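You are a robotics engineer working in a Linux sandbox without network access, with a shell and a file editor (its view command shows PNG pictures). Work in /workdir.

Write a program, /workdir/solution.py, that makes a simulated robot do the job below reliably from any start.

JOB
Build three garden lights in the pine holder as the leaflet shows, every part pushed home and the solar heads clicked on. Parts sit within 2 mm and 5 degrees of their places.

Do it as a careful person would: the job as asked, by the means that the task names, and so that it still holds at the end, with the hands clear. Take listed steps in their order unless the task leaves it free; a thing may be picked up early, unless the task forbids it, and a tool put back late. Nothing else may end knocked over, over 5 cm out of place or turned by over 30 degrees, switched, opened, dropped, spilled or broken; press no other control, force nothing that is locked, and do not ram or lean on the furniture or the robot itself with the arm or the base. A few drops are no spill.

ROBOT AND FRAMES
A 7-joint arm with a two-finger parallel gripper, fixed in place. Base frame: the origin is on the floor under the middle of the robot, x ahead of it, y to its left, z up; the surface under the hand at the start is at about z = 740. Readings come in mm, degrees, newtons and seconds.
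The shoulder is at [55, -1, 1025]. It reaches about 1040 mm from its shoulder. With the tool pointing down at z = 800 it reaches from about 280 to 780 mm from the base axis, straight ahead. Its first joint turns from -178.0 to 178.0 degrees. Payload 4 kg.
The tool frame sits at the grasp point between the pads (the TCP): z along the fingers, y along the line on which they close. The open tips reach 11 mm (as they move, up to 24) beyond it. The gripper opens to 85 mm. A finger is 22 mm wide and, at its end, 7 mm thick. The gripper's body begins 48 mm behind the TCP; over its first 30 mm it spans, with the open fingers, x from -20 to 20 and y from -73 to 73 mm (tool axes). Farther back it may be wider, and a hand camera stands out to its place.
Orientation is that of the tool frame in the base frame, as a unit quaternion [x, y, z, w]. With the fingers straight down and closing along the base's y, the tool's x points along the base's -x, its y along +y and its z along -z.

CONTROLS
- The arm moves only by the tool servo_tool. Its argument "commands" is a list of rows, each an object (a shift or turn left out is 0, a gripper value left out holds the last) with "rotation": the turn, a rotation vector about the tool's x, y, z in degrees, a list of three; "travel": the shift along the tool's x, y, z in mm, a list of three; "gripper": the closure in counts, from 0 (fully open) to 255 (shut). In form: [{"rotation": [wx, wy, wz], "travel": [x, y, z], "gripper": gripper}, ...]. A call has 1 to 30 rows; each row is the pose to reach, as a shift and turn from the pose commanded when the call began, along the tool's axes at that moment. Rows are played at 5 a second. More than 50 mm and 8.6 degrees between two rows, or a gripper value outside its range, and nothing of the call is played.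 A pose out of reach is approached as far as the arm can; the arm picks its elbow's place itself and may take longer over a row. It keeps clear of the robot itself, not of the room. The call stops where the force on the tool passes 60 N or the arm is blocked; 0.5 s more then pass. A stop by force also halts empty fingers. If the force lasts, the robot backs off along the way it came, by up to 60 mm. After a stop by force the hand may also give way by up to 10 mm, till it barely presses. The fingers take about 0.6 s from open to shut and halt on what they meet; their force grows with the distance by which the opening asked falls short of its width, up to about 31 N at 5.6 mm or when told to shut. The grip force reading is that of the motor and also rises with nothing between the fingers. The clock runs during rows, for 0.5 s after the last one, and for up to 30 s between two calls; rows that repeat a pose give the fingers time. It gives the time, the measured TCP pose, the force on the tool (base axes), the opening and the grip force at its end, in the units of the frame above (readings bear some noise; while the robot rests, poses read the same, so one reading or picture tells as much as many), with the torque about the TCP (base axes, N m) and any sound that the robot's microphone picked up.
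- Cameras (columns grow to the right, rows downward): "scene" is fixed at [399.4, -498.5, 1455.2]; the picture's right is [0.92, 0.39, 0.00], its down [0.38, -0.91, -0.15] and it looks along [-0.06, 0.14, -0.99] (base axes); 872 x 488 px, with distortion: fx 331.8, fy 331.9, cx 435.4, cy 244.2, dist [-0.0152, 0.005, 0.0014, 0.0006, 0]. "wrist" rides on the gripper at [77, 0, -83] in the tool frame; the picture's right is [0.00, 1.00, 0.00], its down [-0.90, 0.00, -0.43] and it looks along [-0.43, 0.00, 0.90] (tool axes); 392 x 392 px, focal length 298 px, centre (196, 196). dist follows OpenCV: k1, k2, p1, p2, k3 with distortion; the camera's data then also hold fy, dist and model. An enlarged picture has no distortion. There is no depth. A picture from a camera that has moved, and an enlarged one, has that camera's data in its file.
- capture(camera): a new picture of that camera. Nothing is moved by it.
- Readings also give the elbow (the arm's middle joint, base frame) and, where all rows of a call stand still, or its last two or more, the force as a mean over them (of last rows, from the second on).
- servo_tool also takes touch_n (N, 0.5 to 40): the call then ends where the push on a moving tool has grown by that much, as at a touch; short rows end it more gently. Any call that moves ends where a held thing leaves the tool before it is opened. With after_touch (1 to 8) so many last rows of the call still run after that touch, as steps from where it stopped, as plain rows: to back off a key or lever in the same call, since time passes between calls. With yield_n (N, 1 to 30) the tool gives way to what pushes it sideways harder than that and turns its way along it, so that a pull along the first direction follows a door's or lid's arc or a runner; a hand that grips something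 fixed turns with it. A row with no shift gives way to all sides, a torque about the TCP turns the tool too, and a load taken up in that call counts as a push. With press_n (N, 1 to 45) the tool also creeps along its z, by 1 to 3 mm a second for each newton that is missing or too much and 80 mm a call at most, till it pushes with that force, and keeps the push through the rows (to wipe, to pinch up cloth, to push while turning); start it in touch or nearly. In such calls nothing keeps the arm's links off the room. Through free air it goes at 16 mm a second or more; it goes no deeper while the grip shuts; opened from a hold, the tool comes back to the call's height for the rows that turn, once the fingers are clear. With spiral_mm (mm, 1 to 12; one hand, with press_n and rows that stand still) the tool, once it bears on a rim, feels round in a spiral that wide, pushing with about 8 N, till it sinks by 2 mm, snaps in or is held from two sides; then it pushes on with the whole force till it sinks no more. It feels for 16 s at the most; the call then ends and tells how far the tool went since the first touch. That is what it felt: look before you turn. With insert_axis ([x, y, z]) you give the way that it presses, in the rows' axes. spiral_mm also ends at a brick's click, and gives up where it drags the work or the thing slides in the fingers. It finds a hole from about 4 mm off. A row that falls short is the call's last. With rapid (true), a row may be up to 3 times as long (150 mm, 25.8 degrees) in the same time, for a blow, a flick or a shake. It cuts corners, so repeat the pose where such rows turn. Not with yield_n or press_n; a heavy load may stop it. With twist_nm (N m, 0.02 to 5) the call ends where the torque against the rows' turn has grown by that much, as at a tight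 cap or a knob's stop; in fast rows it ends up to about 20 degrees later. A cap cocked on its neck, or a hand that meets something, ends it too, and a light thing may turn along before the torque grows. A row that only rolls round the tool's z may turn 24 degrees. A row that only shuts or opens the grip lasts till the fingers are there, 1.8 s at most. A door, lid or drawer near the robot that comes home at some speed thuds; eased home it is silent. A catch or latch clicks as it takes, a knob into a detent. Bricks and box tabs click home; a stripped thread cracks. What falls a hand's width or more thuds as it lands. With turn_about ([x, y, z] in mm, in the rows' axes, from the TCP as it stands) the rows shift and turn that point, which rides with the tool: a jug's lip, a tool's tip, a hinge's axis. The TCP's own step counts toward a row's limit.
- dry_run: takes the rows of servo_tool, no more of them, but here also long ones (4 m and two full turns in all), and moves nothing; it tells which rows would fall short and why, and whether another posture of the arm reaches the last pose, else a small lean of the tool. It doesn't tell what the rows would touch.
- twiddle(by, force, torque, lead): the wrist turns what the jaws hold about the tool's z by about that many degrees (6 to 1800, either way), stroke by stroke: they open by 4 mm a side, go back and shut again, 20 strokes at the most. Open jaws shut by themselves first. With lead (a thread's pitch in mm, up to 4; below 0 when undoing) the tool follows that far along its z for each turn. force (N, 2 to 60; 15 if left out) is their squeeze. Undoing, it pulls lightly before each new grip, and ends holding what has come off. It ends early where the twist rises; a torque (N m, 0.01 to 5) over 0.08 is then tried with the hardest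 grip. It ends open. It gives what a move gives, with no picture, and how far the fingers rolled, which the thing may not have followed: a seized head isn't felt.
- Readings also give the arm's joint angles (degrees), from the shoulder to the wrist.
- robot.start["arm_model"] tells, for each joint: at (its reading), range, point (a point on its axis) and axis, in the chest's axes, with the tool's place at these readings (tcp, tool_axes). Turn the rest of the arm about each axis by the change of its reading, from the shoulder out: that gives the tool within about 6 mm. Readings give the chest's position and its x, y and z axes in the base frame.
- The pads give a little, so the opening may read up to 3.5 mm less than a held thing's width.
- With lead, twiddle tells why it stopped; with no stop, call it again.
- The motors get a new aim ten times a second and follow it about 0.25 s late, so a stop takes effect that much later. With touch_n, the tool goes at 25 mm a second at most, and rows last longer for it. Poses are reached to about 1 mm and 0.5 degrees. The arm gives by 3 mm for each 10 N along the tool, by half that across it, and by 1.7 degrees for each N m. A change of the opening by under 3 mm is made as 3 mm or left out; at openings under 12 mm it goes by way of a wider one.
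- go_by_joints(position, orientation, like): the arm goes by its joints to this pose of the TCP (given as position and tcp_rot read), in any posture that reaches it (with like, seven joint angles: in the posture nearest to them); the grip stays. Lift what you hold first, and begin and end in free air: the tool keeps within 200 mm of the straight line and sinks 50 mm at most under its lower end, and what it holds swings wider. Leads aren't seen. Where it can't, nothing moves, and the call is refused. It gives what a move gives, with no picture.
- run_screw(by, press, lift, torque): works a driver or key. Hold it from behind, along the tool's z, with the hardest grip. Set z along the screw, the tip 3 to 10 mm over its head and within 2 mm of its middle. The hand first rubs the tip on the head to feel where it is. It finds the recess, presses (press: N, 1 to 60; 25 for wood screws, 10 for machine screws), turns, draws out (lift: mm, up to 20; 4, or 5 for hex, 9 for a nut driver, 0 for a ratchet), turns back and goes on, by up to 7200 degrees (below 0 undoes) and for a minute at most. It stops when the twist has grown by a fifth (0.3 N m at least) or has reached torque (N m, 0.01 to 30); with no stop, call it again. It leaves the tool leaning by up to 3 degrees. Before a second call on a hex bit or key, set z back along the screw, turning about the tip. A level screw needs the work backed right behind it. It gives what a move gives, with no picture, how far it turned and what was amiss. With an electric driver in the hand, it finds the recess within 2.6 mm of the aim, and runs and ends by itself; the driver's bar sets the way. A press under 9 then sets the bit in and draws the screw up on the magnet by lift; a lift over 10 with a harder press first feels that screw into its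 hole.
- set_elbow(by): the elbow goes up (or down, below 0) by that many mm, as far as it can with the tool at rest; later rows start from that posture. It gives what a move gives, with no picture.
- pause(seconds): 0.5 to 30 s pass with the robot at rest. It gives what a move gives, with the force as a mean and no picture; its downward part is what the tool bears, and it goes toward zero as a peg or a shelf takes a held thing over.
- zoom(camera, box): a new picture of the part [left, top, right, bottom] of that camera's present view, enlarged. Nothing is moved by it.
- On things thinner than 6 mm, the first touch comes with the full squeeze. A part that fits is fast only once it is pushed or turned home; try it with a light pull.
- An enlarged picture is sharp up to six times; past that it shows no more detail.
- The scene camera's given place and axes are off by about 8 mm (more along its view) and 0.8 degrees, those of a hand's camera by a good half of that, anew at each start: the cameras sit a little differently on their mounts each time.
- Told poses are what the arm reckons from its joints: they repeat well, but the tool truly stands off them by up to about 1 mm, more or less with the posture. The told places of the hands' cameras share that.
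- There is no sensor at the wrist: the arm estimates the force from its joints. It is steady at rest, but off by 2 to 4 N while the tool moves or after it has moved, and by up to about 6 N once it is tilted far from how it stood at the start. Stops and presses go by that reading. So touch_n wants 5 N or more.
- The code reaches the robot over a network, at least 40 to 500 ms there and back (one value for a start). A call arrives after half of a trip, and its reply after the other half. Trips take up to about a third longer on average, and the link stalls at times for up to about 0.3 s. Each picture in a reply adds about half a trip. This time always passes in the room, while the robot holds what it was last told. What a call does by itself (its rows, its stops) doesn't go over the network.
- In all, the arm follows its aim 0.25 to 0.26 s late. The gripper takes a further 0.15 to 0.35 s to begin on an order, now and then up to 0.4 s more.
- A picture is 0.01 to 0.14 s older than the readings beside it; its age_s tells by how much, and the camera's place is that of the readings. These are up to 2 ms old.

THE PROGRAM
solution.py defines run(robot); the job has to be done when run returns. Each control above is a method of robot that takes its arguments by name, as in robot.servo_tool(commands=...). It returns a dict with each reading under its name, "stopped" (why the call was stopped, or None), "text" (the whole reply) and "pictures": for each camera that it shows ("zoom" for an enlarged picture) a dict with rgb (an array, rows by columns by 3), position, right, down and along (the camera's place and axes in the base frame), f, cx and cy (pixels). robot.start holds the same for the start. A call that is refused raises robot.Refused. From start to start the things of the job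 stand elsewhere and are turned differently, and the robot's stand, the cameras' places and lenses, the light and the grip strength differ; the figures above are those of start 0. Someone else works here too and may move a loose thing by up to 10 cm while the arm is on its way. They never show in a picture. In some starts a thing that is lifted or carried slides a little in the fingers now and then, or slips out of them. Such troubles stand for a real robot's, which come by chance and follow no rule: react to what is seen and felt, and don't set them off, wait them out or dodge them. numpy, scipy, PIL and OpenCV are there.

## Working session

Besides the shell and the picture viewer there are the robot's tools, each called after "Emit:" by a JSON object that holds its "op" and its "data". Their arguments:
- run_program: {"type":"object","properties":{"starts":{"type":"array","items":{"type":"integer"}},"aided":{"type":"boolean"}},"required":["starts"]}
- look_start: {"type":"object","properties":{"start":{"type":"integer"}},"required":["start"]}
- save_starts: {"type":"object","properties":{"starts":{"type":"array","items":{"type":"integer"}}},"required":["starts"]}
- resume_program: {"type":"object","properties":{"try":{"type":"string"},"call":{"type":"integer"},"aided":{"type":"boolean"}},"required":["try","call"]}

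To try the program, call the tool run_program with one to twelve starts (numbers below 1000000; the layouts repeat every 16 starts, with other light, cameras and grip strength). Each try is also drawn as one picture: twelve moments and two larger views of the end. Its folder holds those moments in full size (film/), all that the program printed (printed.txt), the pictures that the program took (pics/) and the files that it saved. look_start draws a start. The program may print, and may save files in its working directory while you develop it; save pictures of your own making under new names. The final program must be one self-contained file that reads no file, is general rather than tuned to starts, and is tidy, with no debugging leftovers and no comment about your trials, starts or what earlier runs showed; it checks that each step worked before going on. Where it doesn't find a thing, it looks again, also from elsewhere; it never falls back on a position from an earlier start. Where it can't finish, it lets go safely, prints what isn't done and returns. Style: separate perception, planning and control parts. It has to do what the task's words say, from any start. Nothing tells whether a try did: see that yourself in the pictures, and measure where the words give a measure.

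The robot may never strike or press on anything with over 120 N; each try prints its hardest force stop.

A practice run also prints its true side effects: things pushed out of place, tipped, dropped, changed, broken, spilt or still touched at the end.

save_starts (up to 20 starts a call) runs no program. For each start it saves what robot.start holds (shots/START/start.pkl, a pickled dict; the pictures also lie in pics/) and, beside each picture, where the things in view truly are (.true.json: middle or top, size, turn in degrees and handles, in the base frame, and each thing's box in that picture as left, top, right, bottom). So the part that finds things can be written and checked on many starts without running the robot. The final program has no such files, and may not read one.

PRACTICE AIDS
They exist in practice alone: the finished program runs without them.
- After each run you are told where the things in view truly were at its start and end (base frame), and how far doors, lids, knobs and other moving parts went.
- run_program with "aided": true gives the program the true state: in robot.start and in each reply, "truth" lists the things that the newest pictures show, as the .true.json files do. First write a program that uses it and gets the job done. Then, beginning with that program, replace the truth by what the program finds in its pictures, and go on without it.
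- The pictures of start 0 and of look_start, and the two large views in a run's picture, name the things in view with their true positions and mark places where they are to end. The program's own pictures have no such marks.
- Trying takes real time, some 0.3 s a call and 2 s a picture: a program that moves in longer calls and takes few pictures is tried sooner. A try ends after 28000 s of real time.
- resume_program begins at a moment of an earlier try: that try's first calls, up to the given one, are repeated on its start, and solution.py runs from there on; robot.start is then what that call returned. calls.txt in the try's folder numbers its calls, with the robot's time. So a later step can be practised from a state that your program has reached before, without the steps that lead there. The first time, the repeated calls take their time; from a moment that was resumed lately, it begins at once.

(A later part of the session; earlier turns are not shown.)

```bash
cd /workdir/dev; sed -n 420,790p src/b_perception.py; cat src/d_control.py
```

```text
        colours = Colours(view)
        paper = shrunk(grown(colours.other & (colours.light > 0.8), 2), 2)
        paper &= grown(shrunk(paper, 9), 20)
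        border.append(view.on_level(pixels_of(paper & grown(colours.table, 2)), TABLE_Z))
    points = np.vstack(border) - shoulder
    if len(points) < 200:
        return []
    lines = []
    for yaw in bearing(np.median(points, axis=0)) + np.arange(-60, 60, 0.5):
        votes, bins = np.histogram(points @ heading(yaw), np.arange(400, 1200, 4.0))
        votes = votes[1:] + votes[:-1]
        lines.append((votes.max(), yaw, bins[votes.argmax() + 1]))
    votes, yaw, distance = max(lines)
    if votes < 200:
        return []
    back, along = heading(yaw), heading(yaw + 90)
    places = np.sort(points[np.abs(points @ back - distance) < 6] @ along)
    first = np.argmax(np.searchsorted(places, places + LEAFLET_WIDTH) - np.arange(len(places)))
    foot = shoulder + distance * back + (places[first] + LEAFLET_WIDTH / 2) * along
    foot[2] = TABLE_Z
    slope = rot_z(yaw) @ rot_y(LEAFLET_LEAN)
    half = np.array([4, LEAFLET_WIDTH / 2 + 8, LEAFLET_HEIGHT / 2 + 4])
    return [Box(Pose(foot + slope[:, 2] * LEAFLET_HEIGHT / 2, slope), half),
            standing_box(foot + 135 * back, yaw, (130, LEAFLET_WIDTH + 16, 120))]


class TableMap:
    """The table from above, put together from wide views with their hidden pixels."""
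    CELL, EXTENT = 4.0, 1100

    def __init__(self, views, hidden):
        steps = np.arange(-self.EXTENT, self.EXTENT, self.CELL)
        self.grid = np.stack(np.meshgrid(steps, steps, [TABLE_Z + 16]), axis=-1)[:, :, 0]
        seen, wood, table = np.zeros((3,) + self.grid.shape[:2])
        for view, mask in zip(views, hidden):
            colours, pixels = Colours(view), view.project(self.grid)
            shown = view.shows(pixels) & ~view.lookup(mask, pixels)
            seen += shown
            wood += shown & view.lookup(colours.wood & colours.within, pixels)
            table += shown & view.lookup(colours.table, pixels)
        self.wood, self.table = wood > 0.5 * seen, table > 0

    def trays(self):
        """The low wooden things, the parts board and the dish block, as boxes."""
        boxes = []
        for cells in blobs(grown(shrunk(grown(self.wood, 1), 3), 2), 250):
            places = (cells * self.CELL - self.EXTENT).astype(np.float32)
            middle, size, yaw = cv2.minAreaRect(places)
            height = BOARD_HEIGHT if min(size) > 100 else DISH_BLOCK_HEIGHT
            boxes.append(standing_box(middle, yaw, (*np.add(size, self.CELL), height)))
        return boxes

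    def inner_places(self):
        """Places on the table that lie well away from its edges."""
        inner = shrunk(ndimage.binary_fill_holes(grown(self.table, 3)), 110 / self.CELL)
        return self.grid[::6, ::6][inner[::6, ::6]] * LEVEL


# ---- Calibrating the hand camera ------------------------------------------------------

def pad_outline(eye):
    """The edges of the open fingertips that stand out against the background (tool frame)."""
    gap, tip = FULL_OPENING / 2, tip_reach(FULL_OPENING)
    edges = (((10, gap + 1, tip - 2.3), (10, gap + 6, tip - 2.3)), ((5, gap, tip), (-5, gap, tip)),
             ((-PAD_HALF_WIDTH, gap, tip - 7), (-PAD_HALF_WIDTH, gap, tip - 27)))
    points, normals = [], []
    for side, (first, last) in product((-1, 1), edges):
        line = np.linspace(first, last, 8) * (1, side, 1)
        normal = unit(np.cross(line[-1] - line[0], line[0] - eye))
        outwards = np.sign(normal @ (line[0] - (0, side * (gap + 4), tip - 15)))
        points += list(line)
        normals += [outwards * normal] * len(line)
    return Outline(np.array(points), np.array(normals), np.zeros(len(points)))


def calibrate(pictures, holes):
    """The camera's mount and the holes, from pictures of the holder with the fingers open.

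    The holes, seen from many sides, give the camera's turn; the fingertips, which are the
    same in every picture, give its place.
    """
    sightings = []
    for picture in pictures:
        view = View(picture)
        for place in holes_in(view):
            gaps = norm(holes - place, axis=1)
            if gaps.min() < 25:
                sightings.append((picture, gaps.argmin(), view.project(place)))
    if len(sightings) < 10:
        return None

    def row(values):
        return values[6:9] + np.outer([-1, 0, 1], HOLE_PITCH * heading(values[9]))

    def misses(values, pad_pixels=None):
        gaps = [(View(picture, values[:6]).project(row(values)[index]) - pixel) / 0.4
                for picture, index, pixel in sightings]
        gaps += [values[:3] / 5, values[3:6] / 0.5, [(values[8] - HOLDER_TOP) / 1.0]]
        if pad_pixels is not None:
            shifts = View(steady, values[:6]).project(pads.points) - pad_pixels
            gaps.append(np.sum(shifts * across, axis=1) * sureness / 0.6)
        return np.concatenate(gaps)

    values = np.array([0.0] * 6 + [*holes.mean(axis=0), bearing(holes[2] - holes[0])])
    values = least_squares(misses, values, loss="soft_l1").x
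    steady = dict(pictures[0], position=CAMERA.p, **dict(zip(CAMERA_AXES, CAMERA.R.T)),
                  rgb=np.median([picture["rgb"] for picture in pictures], axis=0))
    for window in (3.0, 1.5, 0.8):
        view = View(steady, values[:6])
        pads = pad_outline(view.pose.p)
        offsets, sureness = Matcher(view, np.zeros(3)).offsets(pads, window)
        across = pads.in_picture(view)[1]
        found = view.project(pads.points + offsets[:, None] * pads.normals)
        values = least_squares(misses, values, loss="soft_l1", args=(found,)).x
    return values[:6], row(values)


# ---- The bench as it is known, and looking at it --------------------------------------

LAID_OUT, TOPPLED, PROPPED = range(3)       # ever wider guesses at how loose parts rest


class Light:
    """A hole of the holder with the parts that have been fitted there."""

    def __init__(self, hole, parts=()):
        self.hole, self.parts = hole, list(parts)

    @property
    def needs(self):
        return STEPS[len(self.parts)] if len(self.parts) < len(STEPS) else None

    def seat(self):
        """The next part as it will sit when it is home."""
        x, y, _ = self.parts[-1].waist if self.parts else self.hole
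        return Part(self.needs, np.array([x, y, self.hole[2] + self.needs.seat]), UP)


class Bench:
    """The holder with its lights, the furniture and the loose parts."""

    def __init__(self, holes):
        self.lights = [Light(hole) for hole in holes]
        self.yaw = bearing(holes[2] - holes[0])
        self.holder = standing_box(holes[1], self.yaw, HOLDER_SIZE)
        self.brackets = standing_box(holes[1], self.yaw, BRACKETS_SIZE)
        self.leaflet, self.trays, self.loose = [], [], []
        self.missed = []        # grasps that came to nothing
        self.unclear = []       # places at which something may lie that was not made out
        self.places = np.zeros((0, 3))
        self.table_blueness = 0.0

    @property
    def furniture(self):
        return [self.holder, self.brackets] + self.leaflet

    @property
    def fitted(self):
        return [part for light in self.lights for part in light.parts]

    @property
    def parts(self):
        return self.loose + self.fitted

    def ahead(self, shape):
        """The bench as it will be when the turn of a shape has come."""
        bench = copy(self)
        bench.lights = [Light(light.hole, light.parts) for light in self.lights]
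        for light in bench.lights:
            while len(light.parts) < STEPS.index(shape):
                light.parts.append(light.seat())
        return bench

    def distance_to_lights(self, place):
        return min(norm((place - light.hole)[:2]) for light in self.lights)

    def hidden_in(self, view):
        """The pixels that show the fingers, the furniture or the lights."""
        lumps = [box.corners() for box in self.furniture] + view.picture["fingers"]
        lumps += [lump for part in self.fitted for lump in part_lumps(part)]
        return view.cover(lumps, 3)

    def map_out(self, views, shoulder):
        self.leaflet = find_leaflet(views, shoulder) or self.leaflet
        table = TableMap(views, [self.hidden_in(view) for view in views])
        self.trays, self.places = table.trays(), table.inner_places()
        self.table_blueness = np.median([Colours(view).table_blueness for view in views])

    def note(self, part):
        """Enter a loose part in place of whatever was thought to be there."""
        self.forget(part)
        self.loose.append(part)

    def forget(self, part):
        self.loose = [other for other in self.loose if not other.is_at(part)]

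    def unexplained(self, view):
        """The pixels of a wide view that may show parts which are not known yet."""
        colours = Colours(view)
        trays = view.cover([tray.corners() for tray in self.trays])
        known = view.cover([lump for part in self.loose for lump in part_lumps(part)], 4)
        known |= grown(self.hidden_in(view), 2)
        known |= grown(trays, 5) & ~shrunk(trays, 5) & (colours.light > 0.45)
        return (colours.other | colours.glassy) & shrunk(colours.within, 3) & ~known

    def lacking(self, parts):
        """The shapes of which there are too few among some parts for all the lights."""
        shapes = [part.shape for part in parts]
        return [shape for shape in STEPS if shapes.count(shape) < len(self.lights)]

    def ways_to_rest(self, place, shapes, manner):
        """Shape, tilt and level of parts that rest near a place in some manner."""
        def tilts(shape):
            return {LAID_OUT: {0} & set(shape.rests), TOPPLED: shape.rests,
                    PROPPED: range(10, 91 if shape.reversible else 171, 10)}[manner]

        trays = [tray for tray in self.trays if tray.margin(place) > -60]
        levels = [tray.top for tray in trays]
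        if all(tray.margin(place) < 35 for tray in trays):
            levels.append(TABLE_Z)
        ways = [(shape, tilt, level) for shape, level in product(shapes, levels)
                for tilt in tilts(shape)]
        if TABLE_Z + BOARD_HEIGHT in levels:
            ways += [(shape, 90, TABLE_Z + CRADLE_HEIGHT - SPIKE.radius) for shape in shapes
                     if shape is SPIKE or shape is STEM and manner == TOPPLED]
        return ways

    def has_room_for(self, part, level):
        """Whether a part can be resting on that level where it is."""
        on_tray = any(tray.margin(part.middle) > 0 for tray in self.trays)
        return ((part.is_propped or (level > TABLE_Z) == on_tray)
                and not any(map(part.is_at, self.loose)))

    def doubt(self, part):
        """What counts against a match: an odd tilt, and grasps that missed just such a one."""
        misses = sum(grasp.part.shape is part.shape and norm(grasp.part.middle - part.middle) < 6
                     and abs(grasp.part.tilt - part.tilt) < 10 for grasp in self.missed)
        return 0.1 * part.is_propped + 0.08 * (part.tilt > 135) + 0.06 * min(misses, 2)


def identify(bench, view, place, shapes, manner):
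    """The best match for a loose part of one of the shapes at about a place in a close view."""
    matcher = Matcher(view, place, bench.hidden_in(view))
    best = Match(None, 0.0)
    for shape, tilt, level in bench.ways_to_rest(place, shapes, manner):
        yaws = np.arange(0, 360, 5 if shape.length > 90 else 10) if tilt % 180 else [0]
        guesses = [resting(shape, tilt, yaw, level) for yaw in yaws]
        height = (guesses[0].middle[2] + guesses[0].waist[2]) / 2
        shift = view.on_level(view.project(place), height) * LEVEL
        for match in matcher.fits([guess.moved(shift) for guess in guesses], (33, 33, 0),
                                  ASLANT if manner == PROPPED else AT_REST,
                                  6 if manner == TOPPLED else 2):
            if match.quality > 0.3 and bench.has_room_for(match.part, level):
                quality = (match.quality - bench.doubt(match.part)
                           + matcher.colour_bonus(match.part, bench.table_blueness))
                best = replace(match, quality=quality) if quality > best.quality else best
    return best


class Eyes:
    """The hand camera. It looks from wherever the arm stands."""
    SURE, LIKELY = 0.58, 0.48

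    def __init__(self, robot, arm):
        self.robot, self.arm = robot, arm
        self.lens = robot.start["pictures"]["wrist"]
        self.mount = np.zeros(6)

    def _view(self, picture, in_tool=False):
        """The view of a picture, placed by the tool's reading or in the tool's own frame."""
        tool = Pose(self.arm.pose.p, View(picture).pose.R @ CAMERA.R.T)
        return View(self._mounted(picture, ORIGIN if in_tool else tool), self.mount)

    def _mounted(self, picture, tool):
        return dict(picture, position=tool.apply(CAMERA.p),
                    fingers=finger_lumps(tool, self.arm.opening),
                    **dict(zip(CAMERA_AXES, (tool.R @ CAMERA.R).T)))

    def wide(self):
        self.arm.settle()
        return self._view(self.robot.capture(camera="wrist")["pictures"]["wrist"])

    def close_up(self, place, reach, in_tool=False):
        """An enlarged view that reaches so far round a place."""
        self.arm.settle()
        view = View(self._mounted(self.lens, ORIGIN if in_tool else self.arm.pose), self.mount)
        side = int(np.clip(2 * reach * view.scale(place), view.size[0] / 6, view.size.min()))
        left, top = np.clip(view.project(place) - side / 2, 0, view.size - side).astype(int)
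        box = [int(left), int(top), int(left + side), int(top + side)]
        return self._view(self.robot.zoom(camera="wrist", box=box)["pictures"]["zoom"], in_tool)

    def scan(self, bench, view, manner):
        """Enter the new parts in the present wide view. Gives the doubtful views and places."""
        left, doubtful = bench.unexplained(view), []
        scale = float(view.scale(view.on_level(view.centre, TABLE_Z + 30)))
        window = disc(min(32 * scale, 60)).astype(np.float32)
        for _ in range(16):
            area = cv2.filter2D(left.astype(np.float32), -1, window,
                                borderType=cv2.BORDER_CONSTANT) / scale ** 2
            _, most, _, pixel = cv2.minMaxLoc(cv2.GaussianBlur(area, (0, 0), 6 * scale))
            if most < 200:
                break
            place = view.on_level(np.array(pixel), TABLE_Z + 30)
            close = self.close_up(place, 85)
            match = identify(bench, close, place, bench.lacking(bench.fitted), manner)
            if match.quality > self.SURE:
                bench.note(match.part)
                left &= ~view.cover(part_lumps(match.part), 4)
            else:
                doubtful.append((close, place))
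                bench.unclear.append(place)
                left &= cv2.circle(np.ones(left.shape, np.uint8), pixel, int(30 * scale), 0, -1) > 0
        return doubtful

    def puzzle_out(self, bench, doubtful):
        """Enter the missing parts that doubtful views show, however they lie; the surest first."""
        matches = []
        for manner, needed in ((TOPPLED, self.SURE), (PROPPED, self.LIKELY)):
            matches += [identify(bench, view, place, bench.lacking(bench.parts), manner)
                        for view, place in doubtful
                        if all(norm((place - part.middle)[:2]) > 25 for part in bench.loose)]
            for match in sorted(matches, key=lambda match: -match.quality):
                found = match.part
                if (match.quality > needed and found.shape in bench.lacking(bench.parts)
                        and all(norm(found.middle - part.middle) > 35 for part in bench.loose)):
                    bench.note(found)

    def locate(self, part):
        """A loose part again, if it is still close to its place; else None."""
        view = self.close_up(part.middle, max(part.shape.length / 2, part.shape.radius) + 25)
        matcher = Matcher(view, part.middle, view.cover(view.picture["fingers"], 3))
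        turns = (-6, -3, 0, 3, 6) if 5 < part.tilt < 175 else (0,)
        match = matcher.fits([part.turned(turn * UP) for turn in turns], (4, 4, 0),
                             ASLANT if part.is_propped else AT_REST)[0]
        return match.part if match.quality > 0.4 else None

    def find_near(self, bench, part):
        """A part of the same shape near the place of one that has been lost, or None."""
        view, best = self.close_up(part.middle, 85), Match(None, 0.0)
        for manner in (TOPPLED, PROPPED):
            if best.quality < self.SURE:
                best = max(best, identify(bench, view, part.middle, [part.shape], manner),
                           key=lambda match: match.quality)
        return best.part if best.quality > self.LIKELY else None

    def in_hand(self, held):
        """The held part as it now sits in the fingers or None, and the view (tool frame)."""
        view = self.close_up(held.at(0.6 * held.shape.length), 55, in_tool=True)
        matcher = Matcher(view, held.waist, view.cover(view.picture["fingers"], 3))
        match = matcher.follow_slide(replace(held, shape=replace(held.shape, lifted=True)))
        return replace(match.part, shape=held.shape) if match.quality > 0.35 else None, view

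    def on_light(self, light):
        """The part that a light needs next, if it is on it, home or not; else None."""
        seat = light.seat()
        shape = seat.shape
        view = self.close_up(seat.waist + 5 * UP, 55)
        matcher = Matcher(view, seat.waist, view.cover(view.picture["fingers"], 3),
                          above=seat.foot[2] + shape.buried)
        sway = 0.5 + 0.008 * (seat.waist[2] - light.hole[2])
        guesses = [seat.moved(lift * UP) for lift in np.arange(0, shape.overlap + 2, 2.0)]
        match = matcher.fits(guesses, (5.5, 5.5, 0), (sway, sway, 3, 0.3, 0.3, 0.3))[0]
        return match.part if match.quality > 0.45 else None

# ======================================================================================
# Control: the arm and the gripper
# ======================================================================================

class Setback(Exception):
    """A step did not work out. It may be tried again after a new look."""


class Arm:
    """Plays poses as servo rows and keeps track of the pose that was last commanded."""
    MOST_ROWS = 30
    TOUCH = 7.0
    GIVE = 0.3              # mm for each newton
    SWIVEL = np.array([0.8, 0, 1, 0, 0, 0, 0])      # moves the elbow aside, but hardly the hand

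    def __init__(self, robot, kinematics):
        self.robot, self.kinematics = robot, kinematics
        self.reading = robot.start
        self.commanded = self.pose
        self.snapped = False
        self.still = True

    @property
    def pose(self):
        return Pose(np.array(self.reading["position"], float),
                    Rotation.from_quat(self.reading["tcp_rot"]).as_matrix())

    @property
    def joints(self):
        return np.array(self.reading["joint angles"], float)

    @property
    def opening(self):
        return self.reading["opening"]

    @property
    def force(self):
        return np.array(self.reading.get("mean force", self.reading["ft_force"]), float)

    def _note(self, reading, aim):
        """Take in a reply. Tells whether the call ran to its end."""
        self.reading, self.still = reading, False
        self.snapped |= "snap" in str(reading.get("heard"))
        whole = not reading["stopped"] and "out of reach" not in reading["text"]
        self.commanded = aim if whole else self.pose
        return whole

    def play(self, poses, opening=None, **options):
        """One servo call with a row for each pose. Tells whether it ran to its end."""
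        rows = []
        for pose in poses:
            shift, turn = self.commanded.step_to(pose)
            rows.append({"travel": shift.tolist(), "rotation": turn.tolist()})
            if opening is not None:
                rows[-1]["gripper"] = round(255 * (1 - min(opening / FULL_OPENING, 1.0)))
        try:
            return self._note(self.robot.servo_tool(commands=rows, **options), poses[-1])
        except self.robot.Refused as refusal:
            raise Setback("a move was refused") from refusal

    def follow(self, route, step=35.0, **options):
        """Go along a route through free air, easing in and out."""
        route = [self.commanded] + list(route)
        lengths = [max(norm(shift) / step, norm(turn) / 7.0, 1e-6)
                   for shift, turn in (a.step_to(b) for a, b in zip(route, route[1:]))]
        marks = np.concatenate([[0.0], np.cumsum(lengths)])
        count = int(marks[-1]) + 3
        pace = np.minimum(np.minimum(np.arange(count), np.arange(count)[::-1]) + 1, 3)
        places = np.interp(np.cumsum(pace) / pace.sum() * marks[-1], marks, range(len(route)))
        poses = [route[int(at)].towards(route[int(at) + 1], at % 1) for at in places[:-1]]
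        poses += [route[-1]] * 2
        for first in range(0, len(poses), self.MOST_ROWS):
            if not self.play(poses[first:first + self.MOST_ROWS], **options):
                return False
        self.commanded = self.commanded.towards(self.pose, 0.5)
        return True

    def feel_along(self, route):
        """Go slowly along a route until something is touched. Tells whether the way was free."""
        return self.follow(route, step=4, touch_n=self.TOUCH)

    def swing(self, joints):
        """Go to a posture by the joints. If that is refused, try with the elbow a little aside
        of it, and lastly go the same way by rows."""
        way = [self.kinematics.forward(stop) for stop in np.linspace(self.joints, joints, 12)[1:]]
        pose = way[-1]
        for aside in (0, -12, -24):
            try:
                reading = self.robot.go_by_joints(
                    position=pose.p.tolist(), like=(joints + aside * self.SWIVEL).tolist(),
                    orientation=Rotation.from_matrix(pose.R).as_quat().tolist())
            except self.robot.Refused:
                continue
            return self._note(reading, pose)
        return self.follow(way)

    def take(self, route):
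        """Swing through some postures. Gives up, and tells so, where the wrist goes astray."""
        for joints in route:
            before = self.joints
            if not self.swing(joints):
                if "blocked" in str(self.reading["stopped"]):
                    self.swing(before)
                raise Setback("the arm was stopped on its way")
            if joints is not route[-1] and abs(self.joints[4] - joints[4]) > 35:
                return False
        return True

    def settle(self):
        """Let the arm come to rest, so that its reading holds for the next pictures."""
        if not self.still:
            self._note(self.robot.pause(seconds=0.5), self.commanded)
            self.still = True

    def align(self, pose, within):
        """Creep down onto a pose that is close by, taking out the sideways error on the way."""
        for share in (0.45, 0.55, 1, 1, 1, 1):
            self.settle()
            stage = pose.moved((1 - share) * (self.pose.p[2] - pose.p[2]) * UP)
            shift, turn = self.pose.step_to(stage)
            miss = pose.p - self.pose.p
            if norm(miss[:2]) < within and abs(miss[2]) < 1.2 and norm(turn) < 0.6:
                break
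            aim = Pose(self.commanded.apply(shift), self.commanded.R @ rotation(turn))
            self.play(subdivide([self.commanded, aim], 4, 3) + [aim])

    def lower(self, depth, step):
        """Go straight down until something is touched. Tells whether the way was free."""
        step = max(step, depth / (self.MOST_ROWS - 2))
        poses = subdivide([self.commanded, self.commanded.moved(-depth * UP)], step, 5)
        return self.play(poses + poses[-1:], touch_n=self.TOUCH)

    def press(self, line, floor, force, rest):
        """Push down a plumb line until it snaps, the force is up by so much or at the floor."""
        snapped = self.snapped
        for _ in range(14):
            missing = force - (self.force[2] - rest)
            if missing < 1 or self.pose.p[2] < floor or self.snapped != snapped:
                break
            shift = 0.8 * (line - self.pose.p) * LEVEL - min(0.5 + self.GIVE * missing, 3.5) * UP
            aim = self.commanded.moved(shift)
            if not self.play([self.commanded.towards(aim, 0.5), aim, aim]):
                break
        self.play([Pose(self.pose.p, self.commanded.R)] * 2)

    def set_opening(self, opening):
        self.play([self.commanded] * 3, opening=opening)
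```

```bash
cd /workdir/dev; cat sm.sh ln.sh wrap.py dbg.py rec.py; sh sm.sh 034_start121 | cut -c1-220 | head -80
```

```text
# sm.sh runprefix: summary of runs
for d in /workdir/runs/$1*/; do echo "== $(basename $d) parts $(grep -c 'on_light.*-> <' $d/log.txt) snaps $(grep -c snap $d/log.txt) $(grep END $d/log.txt)"; grep -n '!!\|>> push_home\|>> lay_over\|thud\|Error\|out of reach' $d/log.txt | sed -E 's/<light[^>]*>//; s/ F \[.*q \[[^]]*\]//' | cut -c1-${2:-170}; done
# ln.sh run from to : condensed raw lines
sed -n "$2,$3p" /workdir/runs/$1/log.txt | grep -v 'pause\|^>> choose' | sed -E 's/<light[^>]*>//; s/servo_ comma=/r/; s/ t [0-9.]+ \[/ [/; s/ g [0-9.]+ q/ q/; s/(in_hand) <[^>]*> ->/\1/; s/, /,/g; s/ +/ /g' | cut -c1-${4:-150}
import sys; sys.path.insert(0,'/workdir/dev')
import dbg
def run(robot): dbg.go(robot)
"""dev instrumentation: logs what perception and planning return"""
import core,numpy as np,time,pickle,traceback
from core import *
from rec import Rec
np.set_printoptions(precision=1,suppress=True,linewidth=200)
MAXREC=12
def fmt(x):
    if isinstance(x,Part): return f'<{x.shape.name.split()[-1]} m{x.middle} t{x.tilt:.1f} y{bearing(x.axis):.0f}>'
    if isinstance(x,Hold): return f'<hold c{x.cost:.0f} {fmt(x.pose)} {fmt(x.part)}>'
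    if isinstance(x,Pose): return f'<{x.p} yaw{wrap(yaw_of(x)):.0f} lean{degrees(atan2(x.R[2,0],-x.R[2,2])):.0f}>'
    if isinstance(x,Match): return f'q{x.quality:.2f}{fmt(x.part)}'
    if isinstance(x,Light): return f'<light{x.hole} {len(x.parts)}>'
    if isinstance(x,(View,Bench)): return ''
    if isinstance(x,(tuple,list)): return ' '.join(fmt(y) for y in x)
    return str(x)
def instrument(R):
    ev=open('events.pkl','wb');best=[]
    def wrapm(cls,name,pre=False):
        f=getattr(cls,name,None)
        if f is None: return
        def g(self,*a,**k):
            if name=='recover':
                R.rec=R.__dict__.get('rec',0)+1
                if R.rec>MAXREC: raise RuntimeError('too many setbacks')
            if pre: R.say('>>',name,fmt(a))
            if cls is Eyes: R.tag=name;best.clear()
            t=time.process_time()
            try: r=f(self,*a,**k)
            except Setback as e: R.say('!!',name,e);raise
            if not pre or r is not None:
                ex=''
                if cls is Eyes:
                    b=sorted(best,key=lambda m:-m.quality)
                    ex=' '.join(f'{m.part.shape.name.split()[-1]}{m.part.tilt:.0f}:{m.quality:.2f}' for m in b[:3])
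                    pickle.dump((name,R.n,self.mount,a,r[0] if isinstance(r,tuple) else r),ev);ev.flush()
                R.say('  =',name,fmt(a),'->',fmt(r),ex,f'{time.process_time()-t:.1f}s')
            if name in('survey','look_round'): R.say('   loose',fmt(self.bench.loose))
            if name=='find_bench': R.mount=self.eyes.mount;R.say('   mount',self.eyes.mount.round(2).tolist(),fmt(self.bench.lights))
            return r
        setattr(cls,name,g)
    f0=Matcher.fits
    def fit(s,*a,**k): r=f0(s,*a,**k);best.append(r[0]);return r
    Matcher.fits=fit
    fi=core.identify
    def ident(bench,view,place,shapes,toppled):
        best.clear();t=time.process_time();r=fi(bench,view,place,shapes,toppled)
        b=sorted(best,key=lambda m:-m.quality)
        R.say('  = identify',toppled,place,'->',fmt(r),' '.join(f'{m.part.shape.name.split()[-1]}{m.part.tilt:.0f}:{m.quality:.2f}' for m in b[:3]),f'{time.process_time()-t:.1f}s')
        pickle.dump(('identify',view.picture['n'],R.mount,(place,toppled),r.part if r.quality>.48 else None),ev);ev.flush()
        return r
    core.identify=ident
    for n in 'locate in_hand on_light find_near'.split(): wrapm(Eyes,n)
    for n in 'find_bench survey look_round fetch insert lay_over push_home finish recover choose_seating let_go inspect withdraw push_clear'.split(): wrapm(Builder,n,True)
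    wrapm(Planner,'next_grasp');wrapm(Planner,'next_stroke')
def go(robot,fn=None):
    R=Rec(robot);instrument(R)
    try: (fn or core.run)(R)
    except Exception: traceback.print_exc(file=R.f);print(traceback.format_exc()[-400:])
    R.say('END real',round(time.time()-R.t0),'sim',R.last['time_s'])
"""dev proxy: logs calls, keeps pictures with truth"""
import pickle,time,numpy as np,cv2
class Rec:
    def __init__(s,robot):
        s.r=robot;s.start=robot.start;s.Refused=robot.Refused;s.f=open('log.txt','w');s.n=0;s.last=robot.start;s.pf=open('pics.pkl','wb');s.t0=time.time();s.truth=robot.start.get('truth');s.tag=''
    def say(s,*a): print(*a,file=s.f,flush=True)
    def __getattr__(s,name):
        def call(**k):
            s.n+=1
            kk={a:(len(b) if a=='commands' else np.round(b,2).tolist() if isinstance(b,(list,float)) else b) for a,b in k.items()}
            try: r=getattr(s.r,name)(**k)
            except s.r.Refused as e: s.say(f'#{s.n}',name,kk,'REFUSED',e);raise
            if 'position' in r:
                s.last=r
                ex={a:b for a,b in r.items() if a not in('text','truth','pictures','elbow','chest position','chest axes',"joints allow a turn about the tool's z of",'time_s','position','tcp_rot','ft_force','mean force','moment','opening','gripper_force','joint angles','stopped') and not a.startswith('stopped in')}
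                s.say(f'#{s.n}',name[:6],*[f'{a[:5]}={b}' for a,b in kk.items() if a not in('position','orientation','like')],'t',r['time_s'],r['position'],'F',r['ft_force'],'o',r['opening'],'g',r['gripper_force'],'q',[int(round(x)) for x in r['joint angles']],(r['stopped'] or '')[:60],ex or '')
            for cam,c in r.get('pictures',{}).items():
                s.truth=r.get('truth');c['n']=s.n
                d=dict(c);d['rgb']=cv2.imencode('.png',c['rgb'])[1];d.update(n=s.n,cam=cam,tag=s.tag,truth=r.get('truth'),read={a:s.last[a] for a in('position','tcp_rot','opening','joint angles')})
                pickle.dump(d,s.pf);s.pf.flush()
            return r
        return call
def load(run):
    L=[]
    with open(f'/workdir/runs/{run}/pics.pkl','rb') as f:
        while True:
            try: d=pickle.load(f)
            except EOFError: return L
            d['rgb']=cv2.imdecode(d['rgb'],1);L.append(d)
== 034_start121 parts 8 snaps 0 END real 4325 sim 3262.4
381:#338 go_by_ t 640.1 [264.5, -613.7, 936.0] the held thing left the tool; the commanded pose is now the  {'heard': 'thud'}
382:!! insert the arm was stopped on its way
404:!! fetch the reflector base is not where it was
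524:!! finish the reflector base is not on the light
628:#547 go_by_ t 1157.9 [454.4, -384.3, 997.3]  {'heard': 'thud'}
629:#548 go_by_ t 1159.2 [453.9, -384.4, 985.2]  {'heard': 'thud'}
660:!! fetch no reflector base could be gripped
749:!! fetch no reflector base could be gripped
827:!! fetch no reflector base could be gripped
892:!! fetch no reflector base could be gripped
973:!! fetch no reflector base could be gripped
1047:!! fetch no reflector base could be gripped
1131:!! fetch no reflector base could be gripped
1202:!! fetch no reflector base could be gripped
1277:!! fetch no reflector base could be gripped
1351:!! fetch no reflector base could be gripped
1365:    if R.rec>MAXREC: raise RuntimeError('too many setbacks')
1367:RuntimeError: too many setbacks
```

```bash
cd /workdir/dev; cat src/c_planning.py
```

```text
# ======================================================================================
# Planning: reach, clearance, routes and grasps
# ======================================================================================

class Kinematics:
    """The arm with its elbow up, which leaves six joints and a closed solution."""
    FLIP = np.diag([-1.0, -1.0, 1.0])
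    SPARE = np.array([5.0, 5.0, 0.0, 3.0, 5.0, 5.0, 12.0])
    SWING = np.array([55.0, 50.0, 50.0, 60.0, 90.0, 80.0, 120.0])       # the most in one go
    BENT = 15.0             # a wrist bent by less than this is nearly straight

    def __init__(self, start):
        model = start["arm_model"]
        points = np.array(model["point"])
        self.shoulder = np.array([*points[0, :2], points[1, 2]]) + start["chest position"]
        self.upper = norm(points[3] - points[1])
        self.fore = norm(points[5] - points[3])
        self.hand = norm(model["tcp"] - points[5])
        self.limits = np.array(model["range"])[:, 1] - self.SPARE
        self.longest = self.upper + self.fore - 7.0

    def wrist(self, pose):
        return pose.p - self.hand * pose.R[:, 2]

    def elbow(self, joints):
        return self.shoulder + rot_z(joints[0]) @ rot_y(joints[1]) @ UP * self.upper

    def forward(self, joints):
        forearm = rot_z(joints[0]) @ rot_y(joints[1]) @ rot_z(-joints[2]) @ rot_y(joints[3])
        axes = forearm @ rot_z(-joints[4]) @ rot_y(joints[5]) @ rot_z(-joints[6]) @ self.FLIP
        return Pose(self.elbow(joints) + self.fore * forearm[:, 2] + self.hand * axes[:, 2], axes)

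    def nearest_joints(self, pose):
        """Joint angles for a pose, in range or not."""
        arm = self.wrist(pose) - self.shoulder
        cosine = (arm @ arm - self.upper ** 2 - self.fore ** 2) / (2 * self.upper * self.fore)
        bend = acos(min(1.0, max(-1.0, cosine)))
        pitch = (atan2(hypot(arm[0], arm[1]), arm[2])
                 - atan2(self.fore * sin(bend), self.upper + self.fore * cos(bend)))
        rest = (rot_z(bearing(arm)) @ rot_y(degrees(pitch + bend))).T @ pose.R @ self.FLIP
        roll = wrap(bearing(rest[:, 2]), 180.0)
        rest = rot_z(-roll) @ rest
        nod = degrees(atan2(rest[0, 2], rest[2, 2]))
        spin = bearing((rot_y(-nod) @ rest)[:, 0])
        return np.array([bearing(arm), degrees(pitch), 0.0, degrees(bend), -roll, nod, -spin])

    def joints(self, pose):
        """Joint angles for a pose, or None if it is out of reach."""
        if norm(self.wrist(pose) - self.shoulder) > self.longest + 0.5:
            return None
        joints = self.nearest_joints(pose)
        return joints if np.all(np.abs(joints) <= self.limits) else None

    def drawn_in(self, pose):
        """The pose, shifted level towards the shoulder if it lies too far out."""
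        arm = self.wrist(pose) - self.shoulder
        excess = hypot(arm[0], arm[1]) - sqrt(max(self.longest ** 2 - arm[2] ** 2, 0.0))
        return pose.moved(-max(excess, 0.0) * heading(bearing(arm)))

    def swings(self, first, last):
        """Postures on the way to another, in swings that can also be followed by rows.

        The pose does not fix the roll of a straight wrist. So the wrist bends through only
        while it is rolled level, and rolls in short swings while it is nearly straight.
        """
        stops = [first, last]
        if first[5] * last[5] < 0:
            for nod in self.BENT * np.sign([last[5], first[5]]):
                share = np.clip((nod - first[5]) / (last[5] - first[5]), 0, 1)
                *arm, roll, _, spin = first + share * (last - first)
                stops.insert(1, np.clip([*arm, 0.0, nod, roll + spin], -self.limits, self.limits))
        postures = []
        for a, b in zip(stops, stops[1:]):
            count = max(np.max(np.abs(b - a) / self.SWING),
                        abs(b[4] - a[4]) / (2 * max(min(abs(a[5]), abs(b[5])), self.BENT)))
            postures += list(np.linspace(a, b, int(count) + 2)[1:])
        return postures


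class Obstacles:
    """The table with the boxes and round parts on it, for telling clearances."""

    def __init__(self, boxes, parts):
        self.boxes = list(boxes)
        self.middles = np.array([part.middle for part in parts]).reshape(-1, 3)
        self.axes = np.array([part.axis for part in parts]).reshape(-1, 3)
        self.radii = np.array([part.shape.radius for part in parts])
        self.halves = np.array([part.shape.length / 2 for part in parts])

    def clearance(self, spheres):
        """The least gap between the spheres and the things on the table."""
        points, gaps = spheres[:, :3], np.full(len(spheres), 500.0)
        for box in self.boxes:
            beyond = np.abs((points - box.pose.p) @ box.pose.R) - box.half
            gaps = np.minimum(gaps, self._distance(beyond))
        if len(self.radii):
            offsets = points[:, None] - self.middles
            along = np.einsum("ijk,jk->ij", offsets, self.axes)
            across = np.sqrt(np.abs(np.einsum("ijk,ijk->ij", offsets, offsets) - along ** 2))
            beyond = np.stack([across - self.radii, np.abs(along) - self.halves], axis=-1)
            gaps = np.minimum(gaps, self._distance(beyond).min(axis=1))
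        return float((gaps - spheres[:, 3]).min())

    def room(self, place):
        """How far the table is free round a place."""
        return self.clearance(np.array([[*place[:2], TABLE_Z + 10, 0.0]]))

    @staticmethod
    def _distance(beyond):
        return norm(np.maximum(beyond, 0.0), axis=-1) + np.minimum(beyond.max(axis=-1), 0.0)


class Body:
    """What moves with the tool: the hand at an opening and the part that it holds."""

    def __init__(self, kinematics, opening, held=None):
        self.kinematics = kinematics
        self.spheres = hand_spheres(round(opening))
        if held is not None:
            skin = held.skin(10)
            self.spheres = np.vstack([self.spheres, np.column_stack([skin, np.ones(len(skin))])])

    def gap_to(self, part):
        """The least gap to a part (tool frame)."""
        return Obstacles([], [part]).clearance(self.spheres)

    def has_room_for(self, held):
        """Whether a part between the fingers stays clear of the rest of the hand."""
        return Obstacles([], [held]).clearance(self.spheres[self.spheres[:, 3] > 1]) > 1

    def clearance(self, joints, obstacles):
        """The least gap to anything. The table's height is sure, so its gap counts more."""
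        pose = self.kinematics.forward(joints)
        forearm = np.linspace(self.kinematics.wrist(pose), self.kinematics.elbow(joints), 8)
        spheres = np.block([[pose.apply(self.spheres[:, :3]), self.spheres[:, 3:]],
                            [forearm, np.full((8, 1), 46.0)]])
        over_table = spheres[:, 2] - spheres[:, 3] - TABLE_Z
        over_table *= np.where(spheres[:, 3] > 1, 1.0, 10.0)
        return min(obstacles.clearance(spheres), over_table.min())

    def cost(self, poses, obstacles):
        """How awkward the worst of some poses is; infinite if one is out of reach or too tight."""
        worst = 0.0
        for pose in poses:
            joints = self.kinematics.joints(pose)
            gap = -1.0 if joints is None else self.clearance(joints, obstacles)
            if gap < 2.5:
                return np.inf
            bend, roll, nod, spin = np.abs(joints[3:])
            worst = max(worst, max(22 - gap, 0) ** 2 / 6 + max(30 - bend, bend - 138, 0)
                        + max(roll - 50, 0) + max(nod - 105, 0) + max(15 - nod, 0) * (1 + roll / 40)
                        + 0.04 * spin + max(spin - 125, 0) + 3 * max(joints[0] - MAST_BEARING, 0))
        return worst


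class Route:
    """A way by the joints from a posture through some poses, with the gaps along it."""
    STEP = np.array([1.2, 1.2, 2.0, 1.5, 3.0, 2.5, 6.0])

    def __init__(self, posture, stops, body, obstacles):
        kinematics = body.kinematics
        self.stops, self.postures = stops, [posture]
        for stop in stops:
            joints = kinematics.nearest_joints(kinematics.drawn_in(stop))
            joints = np.clip(joints, -kinematics.limits - 2, kinematics.limits + 2)
            if stop is not stops[-1]:
                joints[5] = np.copysign(max(abs(joints[5]), kinematics.BENT), joints[5])
            self.postures += kinematics.swings(self.postures[-1], joints)
        self.gaps = np.array([
            body.clearance(joints, obstacles) for a, b in zip(self.postures, self.postures[1:])
            for joints in np.linspace(a, b, int(np.max(np.abs(b - a) / self.STEP)) + 2)])
        self.risk = np.exp(-self.gaps / 3).sum()

    def keeps(self, gap):
        """Whether it keeps so far from everything, or about as far as its ends do."""
        return self.gaps.min() >= min(self.gaps[0], self.gaps[-1], gap) - 2.0


def plan_route(posture, goal, body, obstacles):
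    """The postures along a clear way to a pose, or None.

    The lowest clear way up, across and down is taken. Failing that, the highest one is bent
    here and there for as long as that helps.
    """
    start = body.kinematics.forward(posture)
    low, high = sorted((start.p[2], goal.p[2]))
    for height in np.arange(low, max(high, 1130) + 36, 35):
        tops = [end.moved((height - end.p[2]) * UP) for end in (start, goal) if height > end.p[2]]
        route = Route(posture, tops + [goal], body, obstacles)
        if route.keeps(25):
            return route.postures[1:]
    stops = [start.towards(tops[0], 0.3), *tops, goal.towards(tops[1], 0.3), goal]
    route, dice = Route(posture, stops, body, obstacles), np.random.default_rng(0)
    for index in [0, 1, 2, 3] * 40:
        if route.keeps(15):
            break
        stops = list(route.stops)
        stops[index] = Pose(stops[index].p + dice.normal(0, 20, 3),
                            rotation(dice.normal(0, 7, 3)) @ stops[index].R)
        route = min(route, Route(posture, stops, body, obstacles), key=lambda way: way.risk)
    return route.postures[1:] if route.keeps(5) else None


@dataclass(frozen=True, eq=False)
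class Hold:
    """A pose of the tool with a part between the fingers."""
    cost: float
    pose: Pose
    part: Part
    opening: float = FULL_OPENING       # with which the fingers come down round it

    @property
    def held(self):
        """The part in the tool frame."""
        return self.part.carried_by(self.pose.inverse())

    def is_like(self, other):
        shift, turn = self.pose.step_to(other.pose)
        return norm(shift) < 15 and norm(turn) < 25

    def fingers_pass(self):
        """Whether the fingers come down clear of the part and then shut on nothing wider."""
        lifts = np.outer(np.arange(0, 48, 6), self.pose.R[2])
        x, y, z = (self.held.skin(24) - lifts[:, None]).T
        between = (np.abs(x) < PAD_HALF_WIDTH + 2) & (z < tip_reach(self.opening) + 2.5)
        widths = 2 * np.max(np.abs(y) * between, axis=0)
        return widths[0] < self.part.width + 5 and widths.max() < self.opening - 3


def pad_point(part, axes, opening):
    """Where on the pads a part's waist is to sit (tool frame), for a tool with these axes.

    The fingers keep off what the part rests on, or would rest on if it is a head laid flat.
    """
    drop = (part.lowest - part.waist[2]) * UP
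    if part.shape is HEAD:
        drop = max(part.foot, part.top, key=lambda end: end @ axes[:, 2]) - part.waist
    down = unit(drop) @ axes
    room = norm(drop) - 2.5 - abs(down[1]) * (opening / 2 + 7)

    def deepest(x):
        return (room - abs(down[0]) * PAD_HALF_WIDTH + down[0] * x) / max(down[2], 0.01)

    if part.shape is SPIKE and part.grip == 0:
        x, depth = 5.0 * np.sign(part.axis @ axes[:, 0]), 8.5
    else:
        x, depth = np.clip(14 * down[0], -5.5, 5.5) if deepest(0.0) < 13 else 0.0, 13.0
    depth = min(depth, deepest(x))
    return np.array([x, 0.0, tip_reach(part.width - 2) - depth]) if depth > 4 else None


def pose_with(held, part, closing):
    """The tool pose that puts a held part in a place, with the fingers closing along a line."""
    def frame(axis, side):
        side = unit(side - (side @ axis) * axis)
        return np.column_stack([np.cross(side, axis), side, axis])

    axes = frame(part.axis, closing) @ frame(held.axis, Y).T
    return Pose(part.foot - axes @ held.foot, axes)


def pose_for(held, part, yaw):
    """The same, with the fingers level and the camera's side towards yaw."""
    return pose_with(held, part, heading(yaw - 90))


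def yaw_of(pose):
    return bearing(pose.R[:, 1]) + 90


class Planner:
    """Chooses how to grip a part and how to set it in its place."""
    HOVER = 80.0
    CLOSE = 110.0           # within this of a light, the light is in the hand's way
    DEAD_END = 1000.0       # the cost of laying a part so that it cannot go straight on
    YAWS = np.arange(0, 360, 15)

    def __init__(self, kinematics, bench):
        self.kinematics, self.bench = kinematics, bench

    def obstacles(self, without=()):
        parts = [part for part in self.bench.parts if not any(map(part.is_at, without))]
        return Obstacles([MAST_HEAD] + self.bench.furniture + self.bench.trays, parts)

    def over(self, pose, height=HOVER):
        return self.kinematics.drawn_in(pose.moved(height * UP))

    def way_up(self, pose):
        return [pose, self.over(pose, self.HOVER / 2), self.over(pose)]

    def grasps(self, part, without=(), snug=False, for_fitting=False):
        """The ways to take a part, the easiest first. Snug ones leave the fingers little room."""
        if 4 < part.tilt < 176:
            yaws = bearing(part.axis) + np.array([0, 180])
            choices = product(yaws, range(-60, 61, 3), (0, -10, 10, -20, 20))
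        else:
            choices = product(self.YAWS, range(-42, 50, 7), (0,))
        obstacles = self.obstacles([part, *without])
        parts = [each for each in part.by_each_grip() if not (for_fitting and each.grip)]
        holds = []
        for part, (yaw, lean, roll) in product(parts, choices):
            opening = part.width + 9 if snug else part.shape.free_opening
            axes = rotation(roll * part.axis) @ tool_axes(yaw, lean)
            point = pad_point(part, axes, opening)
            if point is None:
                continue
            hold = Hold(0.3 * abs(lean) + 0.004 * lean ** 2 + 4 * abs(roll) + 15 * part.grip,
                        Pose(part.waist - axes @ point, axes), part, opening)
            body = Body(self.kinematics, opening)
            misses = sum(map(hold.is_like, self.bench.missed))
            if misses < 2 and body.has_room_for(hold.held) and hold.fingers_pass():
                cost = hold.cost + 60 * misses + body.cost(self.way_up(hold.pose), obstacles)
                holds.append(replace(hold, cost=cost))
        return sorted((hold for hold in holds if hold.cost < np.inf), key=lambda hold: hold.cost)

    def seating_pose(self, held, light, yaw):
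        """Where to let go of a held part: at home, or as deep as the fingers can follow it."""
        pose = pose_for(held, light.seat(), yaw)
        pads = hand_spheres(round(held.shape.width))
        lowest = pose.apply(pads[pads[:, 3] == 0, :3])[:, 2].min()
        return pose.moved(max(light.hole[2] + 4 - lowest, 0.0) * UP)

    def seating(self, held, light, yaws=YAWS, without=()):
        """The easiest way to set a held part on a light; its cost is infinite if none works."""
        panel_unseen = held.shape is HEAD and held.tilt < 142
        if held.shape is not light.needs or held.grip or panel_unseen:
            return Hold(np.inf, None, held)
        body = Body(self.kinematics, held.shape.free_opening)
        obstacles = self.obstacles([*light.parts[-1:], *without])
        holds = []
        for yaw in yaws:
            pose = self.seating_pose(held, light, yaw)
            cost = body.cost([pose, pose.moved(self.HOVER * UP)], obstacles)
            lean = angle_between(pose.R[:, 2], -UP)
            holds.append(Hold(cost + 0.004 * lean ** 2, pose, held.carried_by(pose)))
        return min(holds, key=lambda hold: hold.cost)

    def direct_grasp(self, part, light, without=(), snug=False):
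        """The easiest grasp from which a part can go straight onto a light, or None."""
        if part.shape is HEAD and part.is_lying:
            return None
        best, seatings = Hold(np.inf, None, part), {}
        for grasp in self.grasps(part, without, snug, for_fitting=True):
            if grasp.cost > best.cost:
                break
            key = tuple(grasp.held.axis.round(2))
            if key not in seatings:
                seatings[key] = self.seating(grasp.held, light, without=[part, *without]).cost
            if grasp.cost + seatings[key] < best.cost:
                best = replace(grasp, cost=grasp.cost + seatings[key])
        return best if best.cost < np.inf else None

    def cost_of_using(self, part, light, without):
        """The cost of fitting a part or, failing that, of taking it to turn it nearer upright."""
        direct = self.direct_grasp(part, light, without)
        if direct is not None:
            return direct.cost
        return self.DEAD_END + min((grasp.cost + 3 * max(135 - grasp.held.tilt, 0)
                                    for grasp in self.grasps(part, without)), default=np.inf)

    def drawback(self, place, room):
        """How hard to reach and how cramped a place on the table is."""
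        return 0.3 * abs(norm((place - self.kinematics.shoulder)[:2]) - 560) - min(room, 130)

    def free_places(self, without=()):
        """A few places on the table that have room round them and are easy to reach."""
        obstacles = self.obstacles(without)

        def rank(place):
            gaps = [norm((place - other)[:2]) for other in self.bench.unclear]
            return self.drawback(place, min(gaps + [obstacles.room(place)]))

        places = []
        for place in sorted(self.bench.places, key=rank)[:60]:
            if all(norm(place - other) > 70 for other in places):
                places.append(place)
        return places[:6]

    def set_downs(self, held, tilt, places, without=()):
        """The ways to lay a held part on the table at a tilt, the easiest first."""
        body = Body(self.kinematics, held.shape.free_opening)
        obstacles = self.obstacles(without)
        holds = []
        for place, yaw, flip in product(places, self.YAWS, (0, 180) if tilt % 180 else (0,)):
            part = resting(held.shape, tilt, yaw, TABLE_Z).moved(place)
            pose = pose_for(held, part, yaw + flip)
            room = obstacles.clearance(np.array([[*part.middle, held.shape.length / 2 + 20]]))
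            lean = angle_between(pose.R[:, 2], -UP)
            if lean < 68 and room > 10:
                cost = 0.004 * lean ** 2 + 3 * max(lean - 50, 0)
                holds.append(Hold(cost + body.cost(self.way_up(pose), obstacles), pose, part))
        return sorted((hold for hold in holds if hold.cost < np.inf), key=lambda hold: hold.cost)

    def lay_overs(self, shape, light, without=()):
        """A function that tells where best to lay a held part, to be taken anew for a light."""
        later = Planner(self.kinematics, self.bench.ahead(shape))
        light = later.bench.lights[self.bench.lights.index(light)]
        places = later.free_places(without)
        tilts = [tilt for tilt in shape.rests if tilt > 0 or shape is not REFLECTOR]
        outlooks = {}

        def outlook(part):
            key = (*part.foot.round(), *part.axis.round(2))
            if key not in outlooks:
                outlooks[key] = later.cost_of_using(part, light, without)
            return outlooks[key]

        def lay_over(held):
            best = Hold(np.inf, None, held)
            for tilt in tilts:
                for hold in self.set_downs(held, tilt, places, without)[:40:3]:
                    if hold.cost < best.cost - 30 and hold.cost + outlook(hold.part) < best.cost:
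                        best = replace(hold, cost=hold.cost + outlook(hold.part))
            return best

        return lay_over

    def roundabout_grasp(self, part, light, snug=False):
        """The grasp that is best for laying a part over for a light, or None."""
        lay_over = self.lay_overs(part.shape, light, [part])
        best, tried = Hold(np.inf, None, part), set()
        for grasp in self.grasps(part, snug=snug):
            key = (grasp.part.grip, *(grasp.held.axis * 6).round())
            if key not in tried and grasp.cost < best.cost - 40:
                tried.add(key)
                cost = grasp.cost + lay_over(grasp.held).cost
                best = replace(grasp, cost=cost) if cost < best.cost else best
        return best if best.cost < np.inf else None

    def in_the_way(self, part):
        """The loose parts that leave no grasp on another; as few of the nearest as need go."""
        near = sorted((other for other in self.bench.loose if not other.is_at(part)),
                      key=lambda other: -norm(other.middle - part.middle))[-5:]
        if not self.grasps(part, near, snug=True):
            return []
        for other in list(near):
            fewer = [each for each in near if each is not other]
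            if self.grasps(part, fewer, snug=True):
                near = fewer
        return near

    def will_be_hemmed_in(self, part):
        """Whether the lights will leave no good grasp on a part by the time that it is needed."""
        later = Planner(self.kinematics, self.bench.ahead(part.shape))
        return (self.bench.distance_to_lights(part.middle) < self.CLOSE
                and all(grasp.cost > 70 for grasp in later.grasps(part)))

    def options(self, light):
        """Lists of grasps that lead on with a light, from the plainest to the last resort."""
        parts = [part for part in self.bench.loose if part.shape is light.needs]
        yield [self.roundabout_grasp(part, light) for part in self.bench.loose
               if part not in parts and self.will_be_hemmed_in(part)]
        for snug in (False, True):
            yield [self.direct_grasp(part, light, snug=snug) for part in parts]
            yield [self.roundabout_grasp(part, light, snug) for part in parts]
        blocking = [other for part in parts for other in self.in_the_way(part)]
        for snug in (False, True):
            yield [self.roundabout_grasp(part, light, snug) for part in blocking]

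    def next_grasp(self, light):
        """What to take next for a light, or None. Parts close to the lights go first."""
        def rank(grasp):
            return min(self.bench.distance_to_lights(grasp.part.middle), self.CLOSE), grasp.cost

        for grasps in self.options(light):
            if any(grasps):
                return min(filter(None, grasps), key=rank)
        return None

    def ways_out(self, part):
        """The free straight shifts of a part over the table; those to the best places first."""
        obstacles = self.obstacles([part])
        least = min(obstacles.room(part.middle), part.shape.radius) - 3

        def is_free(shift):
            way = np.linspace(part.middle, part.middle + shift, 20) * LEVEL
            return (min(map(obstacles.room, way)) > least
                    and np.any(norm(self.bench.places - way[-1], axis=1) < 45))

        def rank(shift):
            room = min(obstacles.room(end + shift) for end in (part.foot, part.middle, part.top))
            return self.drawback(part.middle + shift, room) + 0.2 * norm(shift)

        shifts = [length * heading(yaw) for yaw in range(0, 360, 5) for length in (60, 130, 230)]
        return sorted(filter(is_free, shifts), key=rank) if part.lowest < TABLE_Z + 6 else []

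    def stroke(self, part, shift):
        """The first and the last pose for shifting a part with shut fingers, or None."""
        body, way = Body(self.kinematics, 0), unit(shift)
        everything, others = self.obstacles(), self.obstacles([part])
        best, least = None, np.inf
        for side, yaw, lean in product((0, -7, 7), range(0, 360, 45), range(-45, 46, 15)):
            axes = tool_axes(bearing(way) + yaw, lean)
            tips = part.middle + side * np.cross(UP, way)
            tips[2] = TABLE_Z + 4 + PAD_HALF_WIDTH * abs(axes[2, 0])
            first = Pose(tips - tip_reach(0) * axes[:, 2], axes)
            while body.gap_to(part.carried_by(first.inverse())) < 4:
                first = first.moved(-4 * way)
            cost = body.cost(self.way_up(first), everything) + 3 * abs(side)
            if cost < least:
                poses = [first.moved(share * (shift + 6 * way)) for share in np.linspace(0, 1, 12)]
                cost += body.cost(poses + self.way_up(poses[-1]), others)
                best, least = ((first, poses[-1]), cost) if cost < least else (best, least)
        return best

    def next_stroke(self, light):
        """A stroke that pushes a part for a light to where it can be gripped, or None."""
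        for part in self.bench.loose:
            for shift in self.ways_out(part) if part.shape is light.needs else ():
                stroke = self.stroke(part, shift)
                if stroke and self.grasps(part.moved(shift), [part], snug=True):
                    return stroke
        return None

    def next_light(self):
        """Of the lights that are least far on, the one farthest from the parts that they need."""
        def rank(light):
            places = [part.middle for part in self.bench.loose if part.shape is light.needs]
            return len(light.parts), -sum(norm(light.hole - place) for place in places)

        return min(self.bench.lights, key=rank)
```

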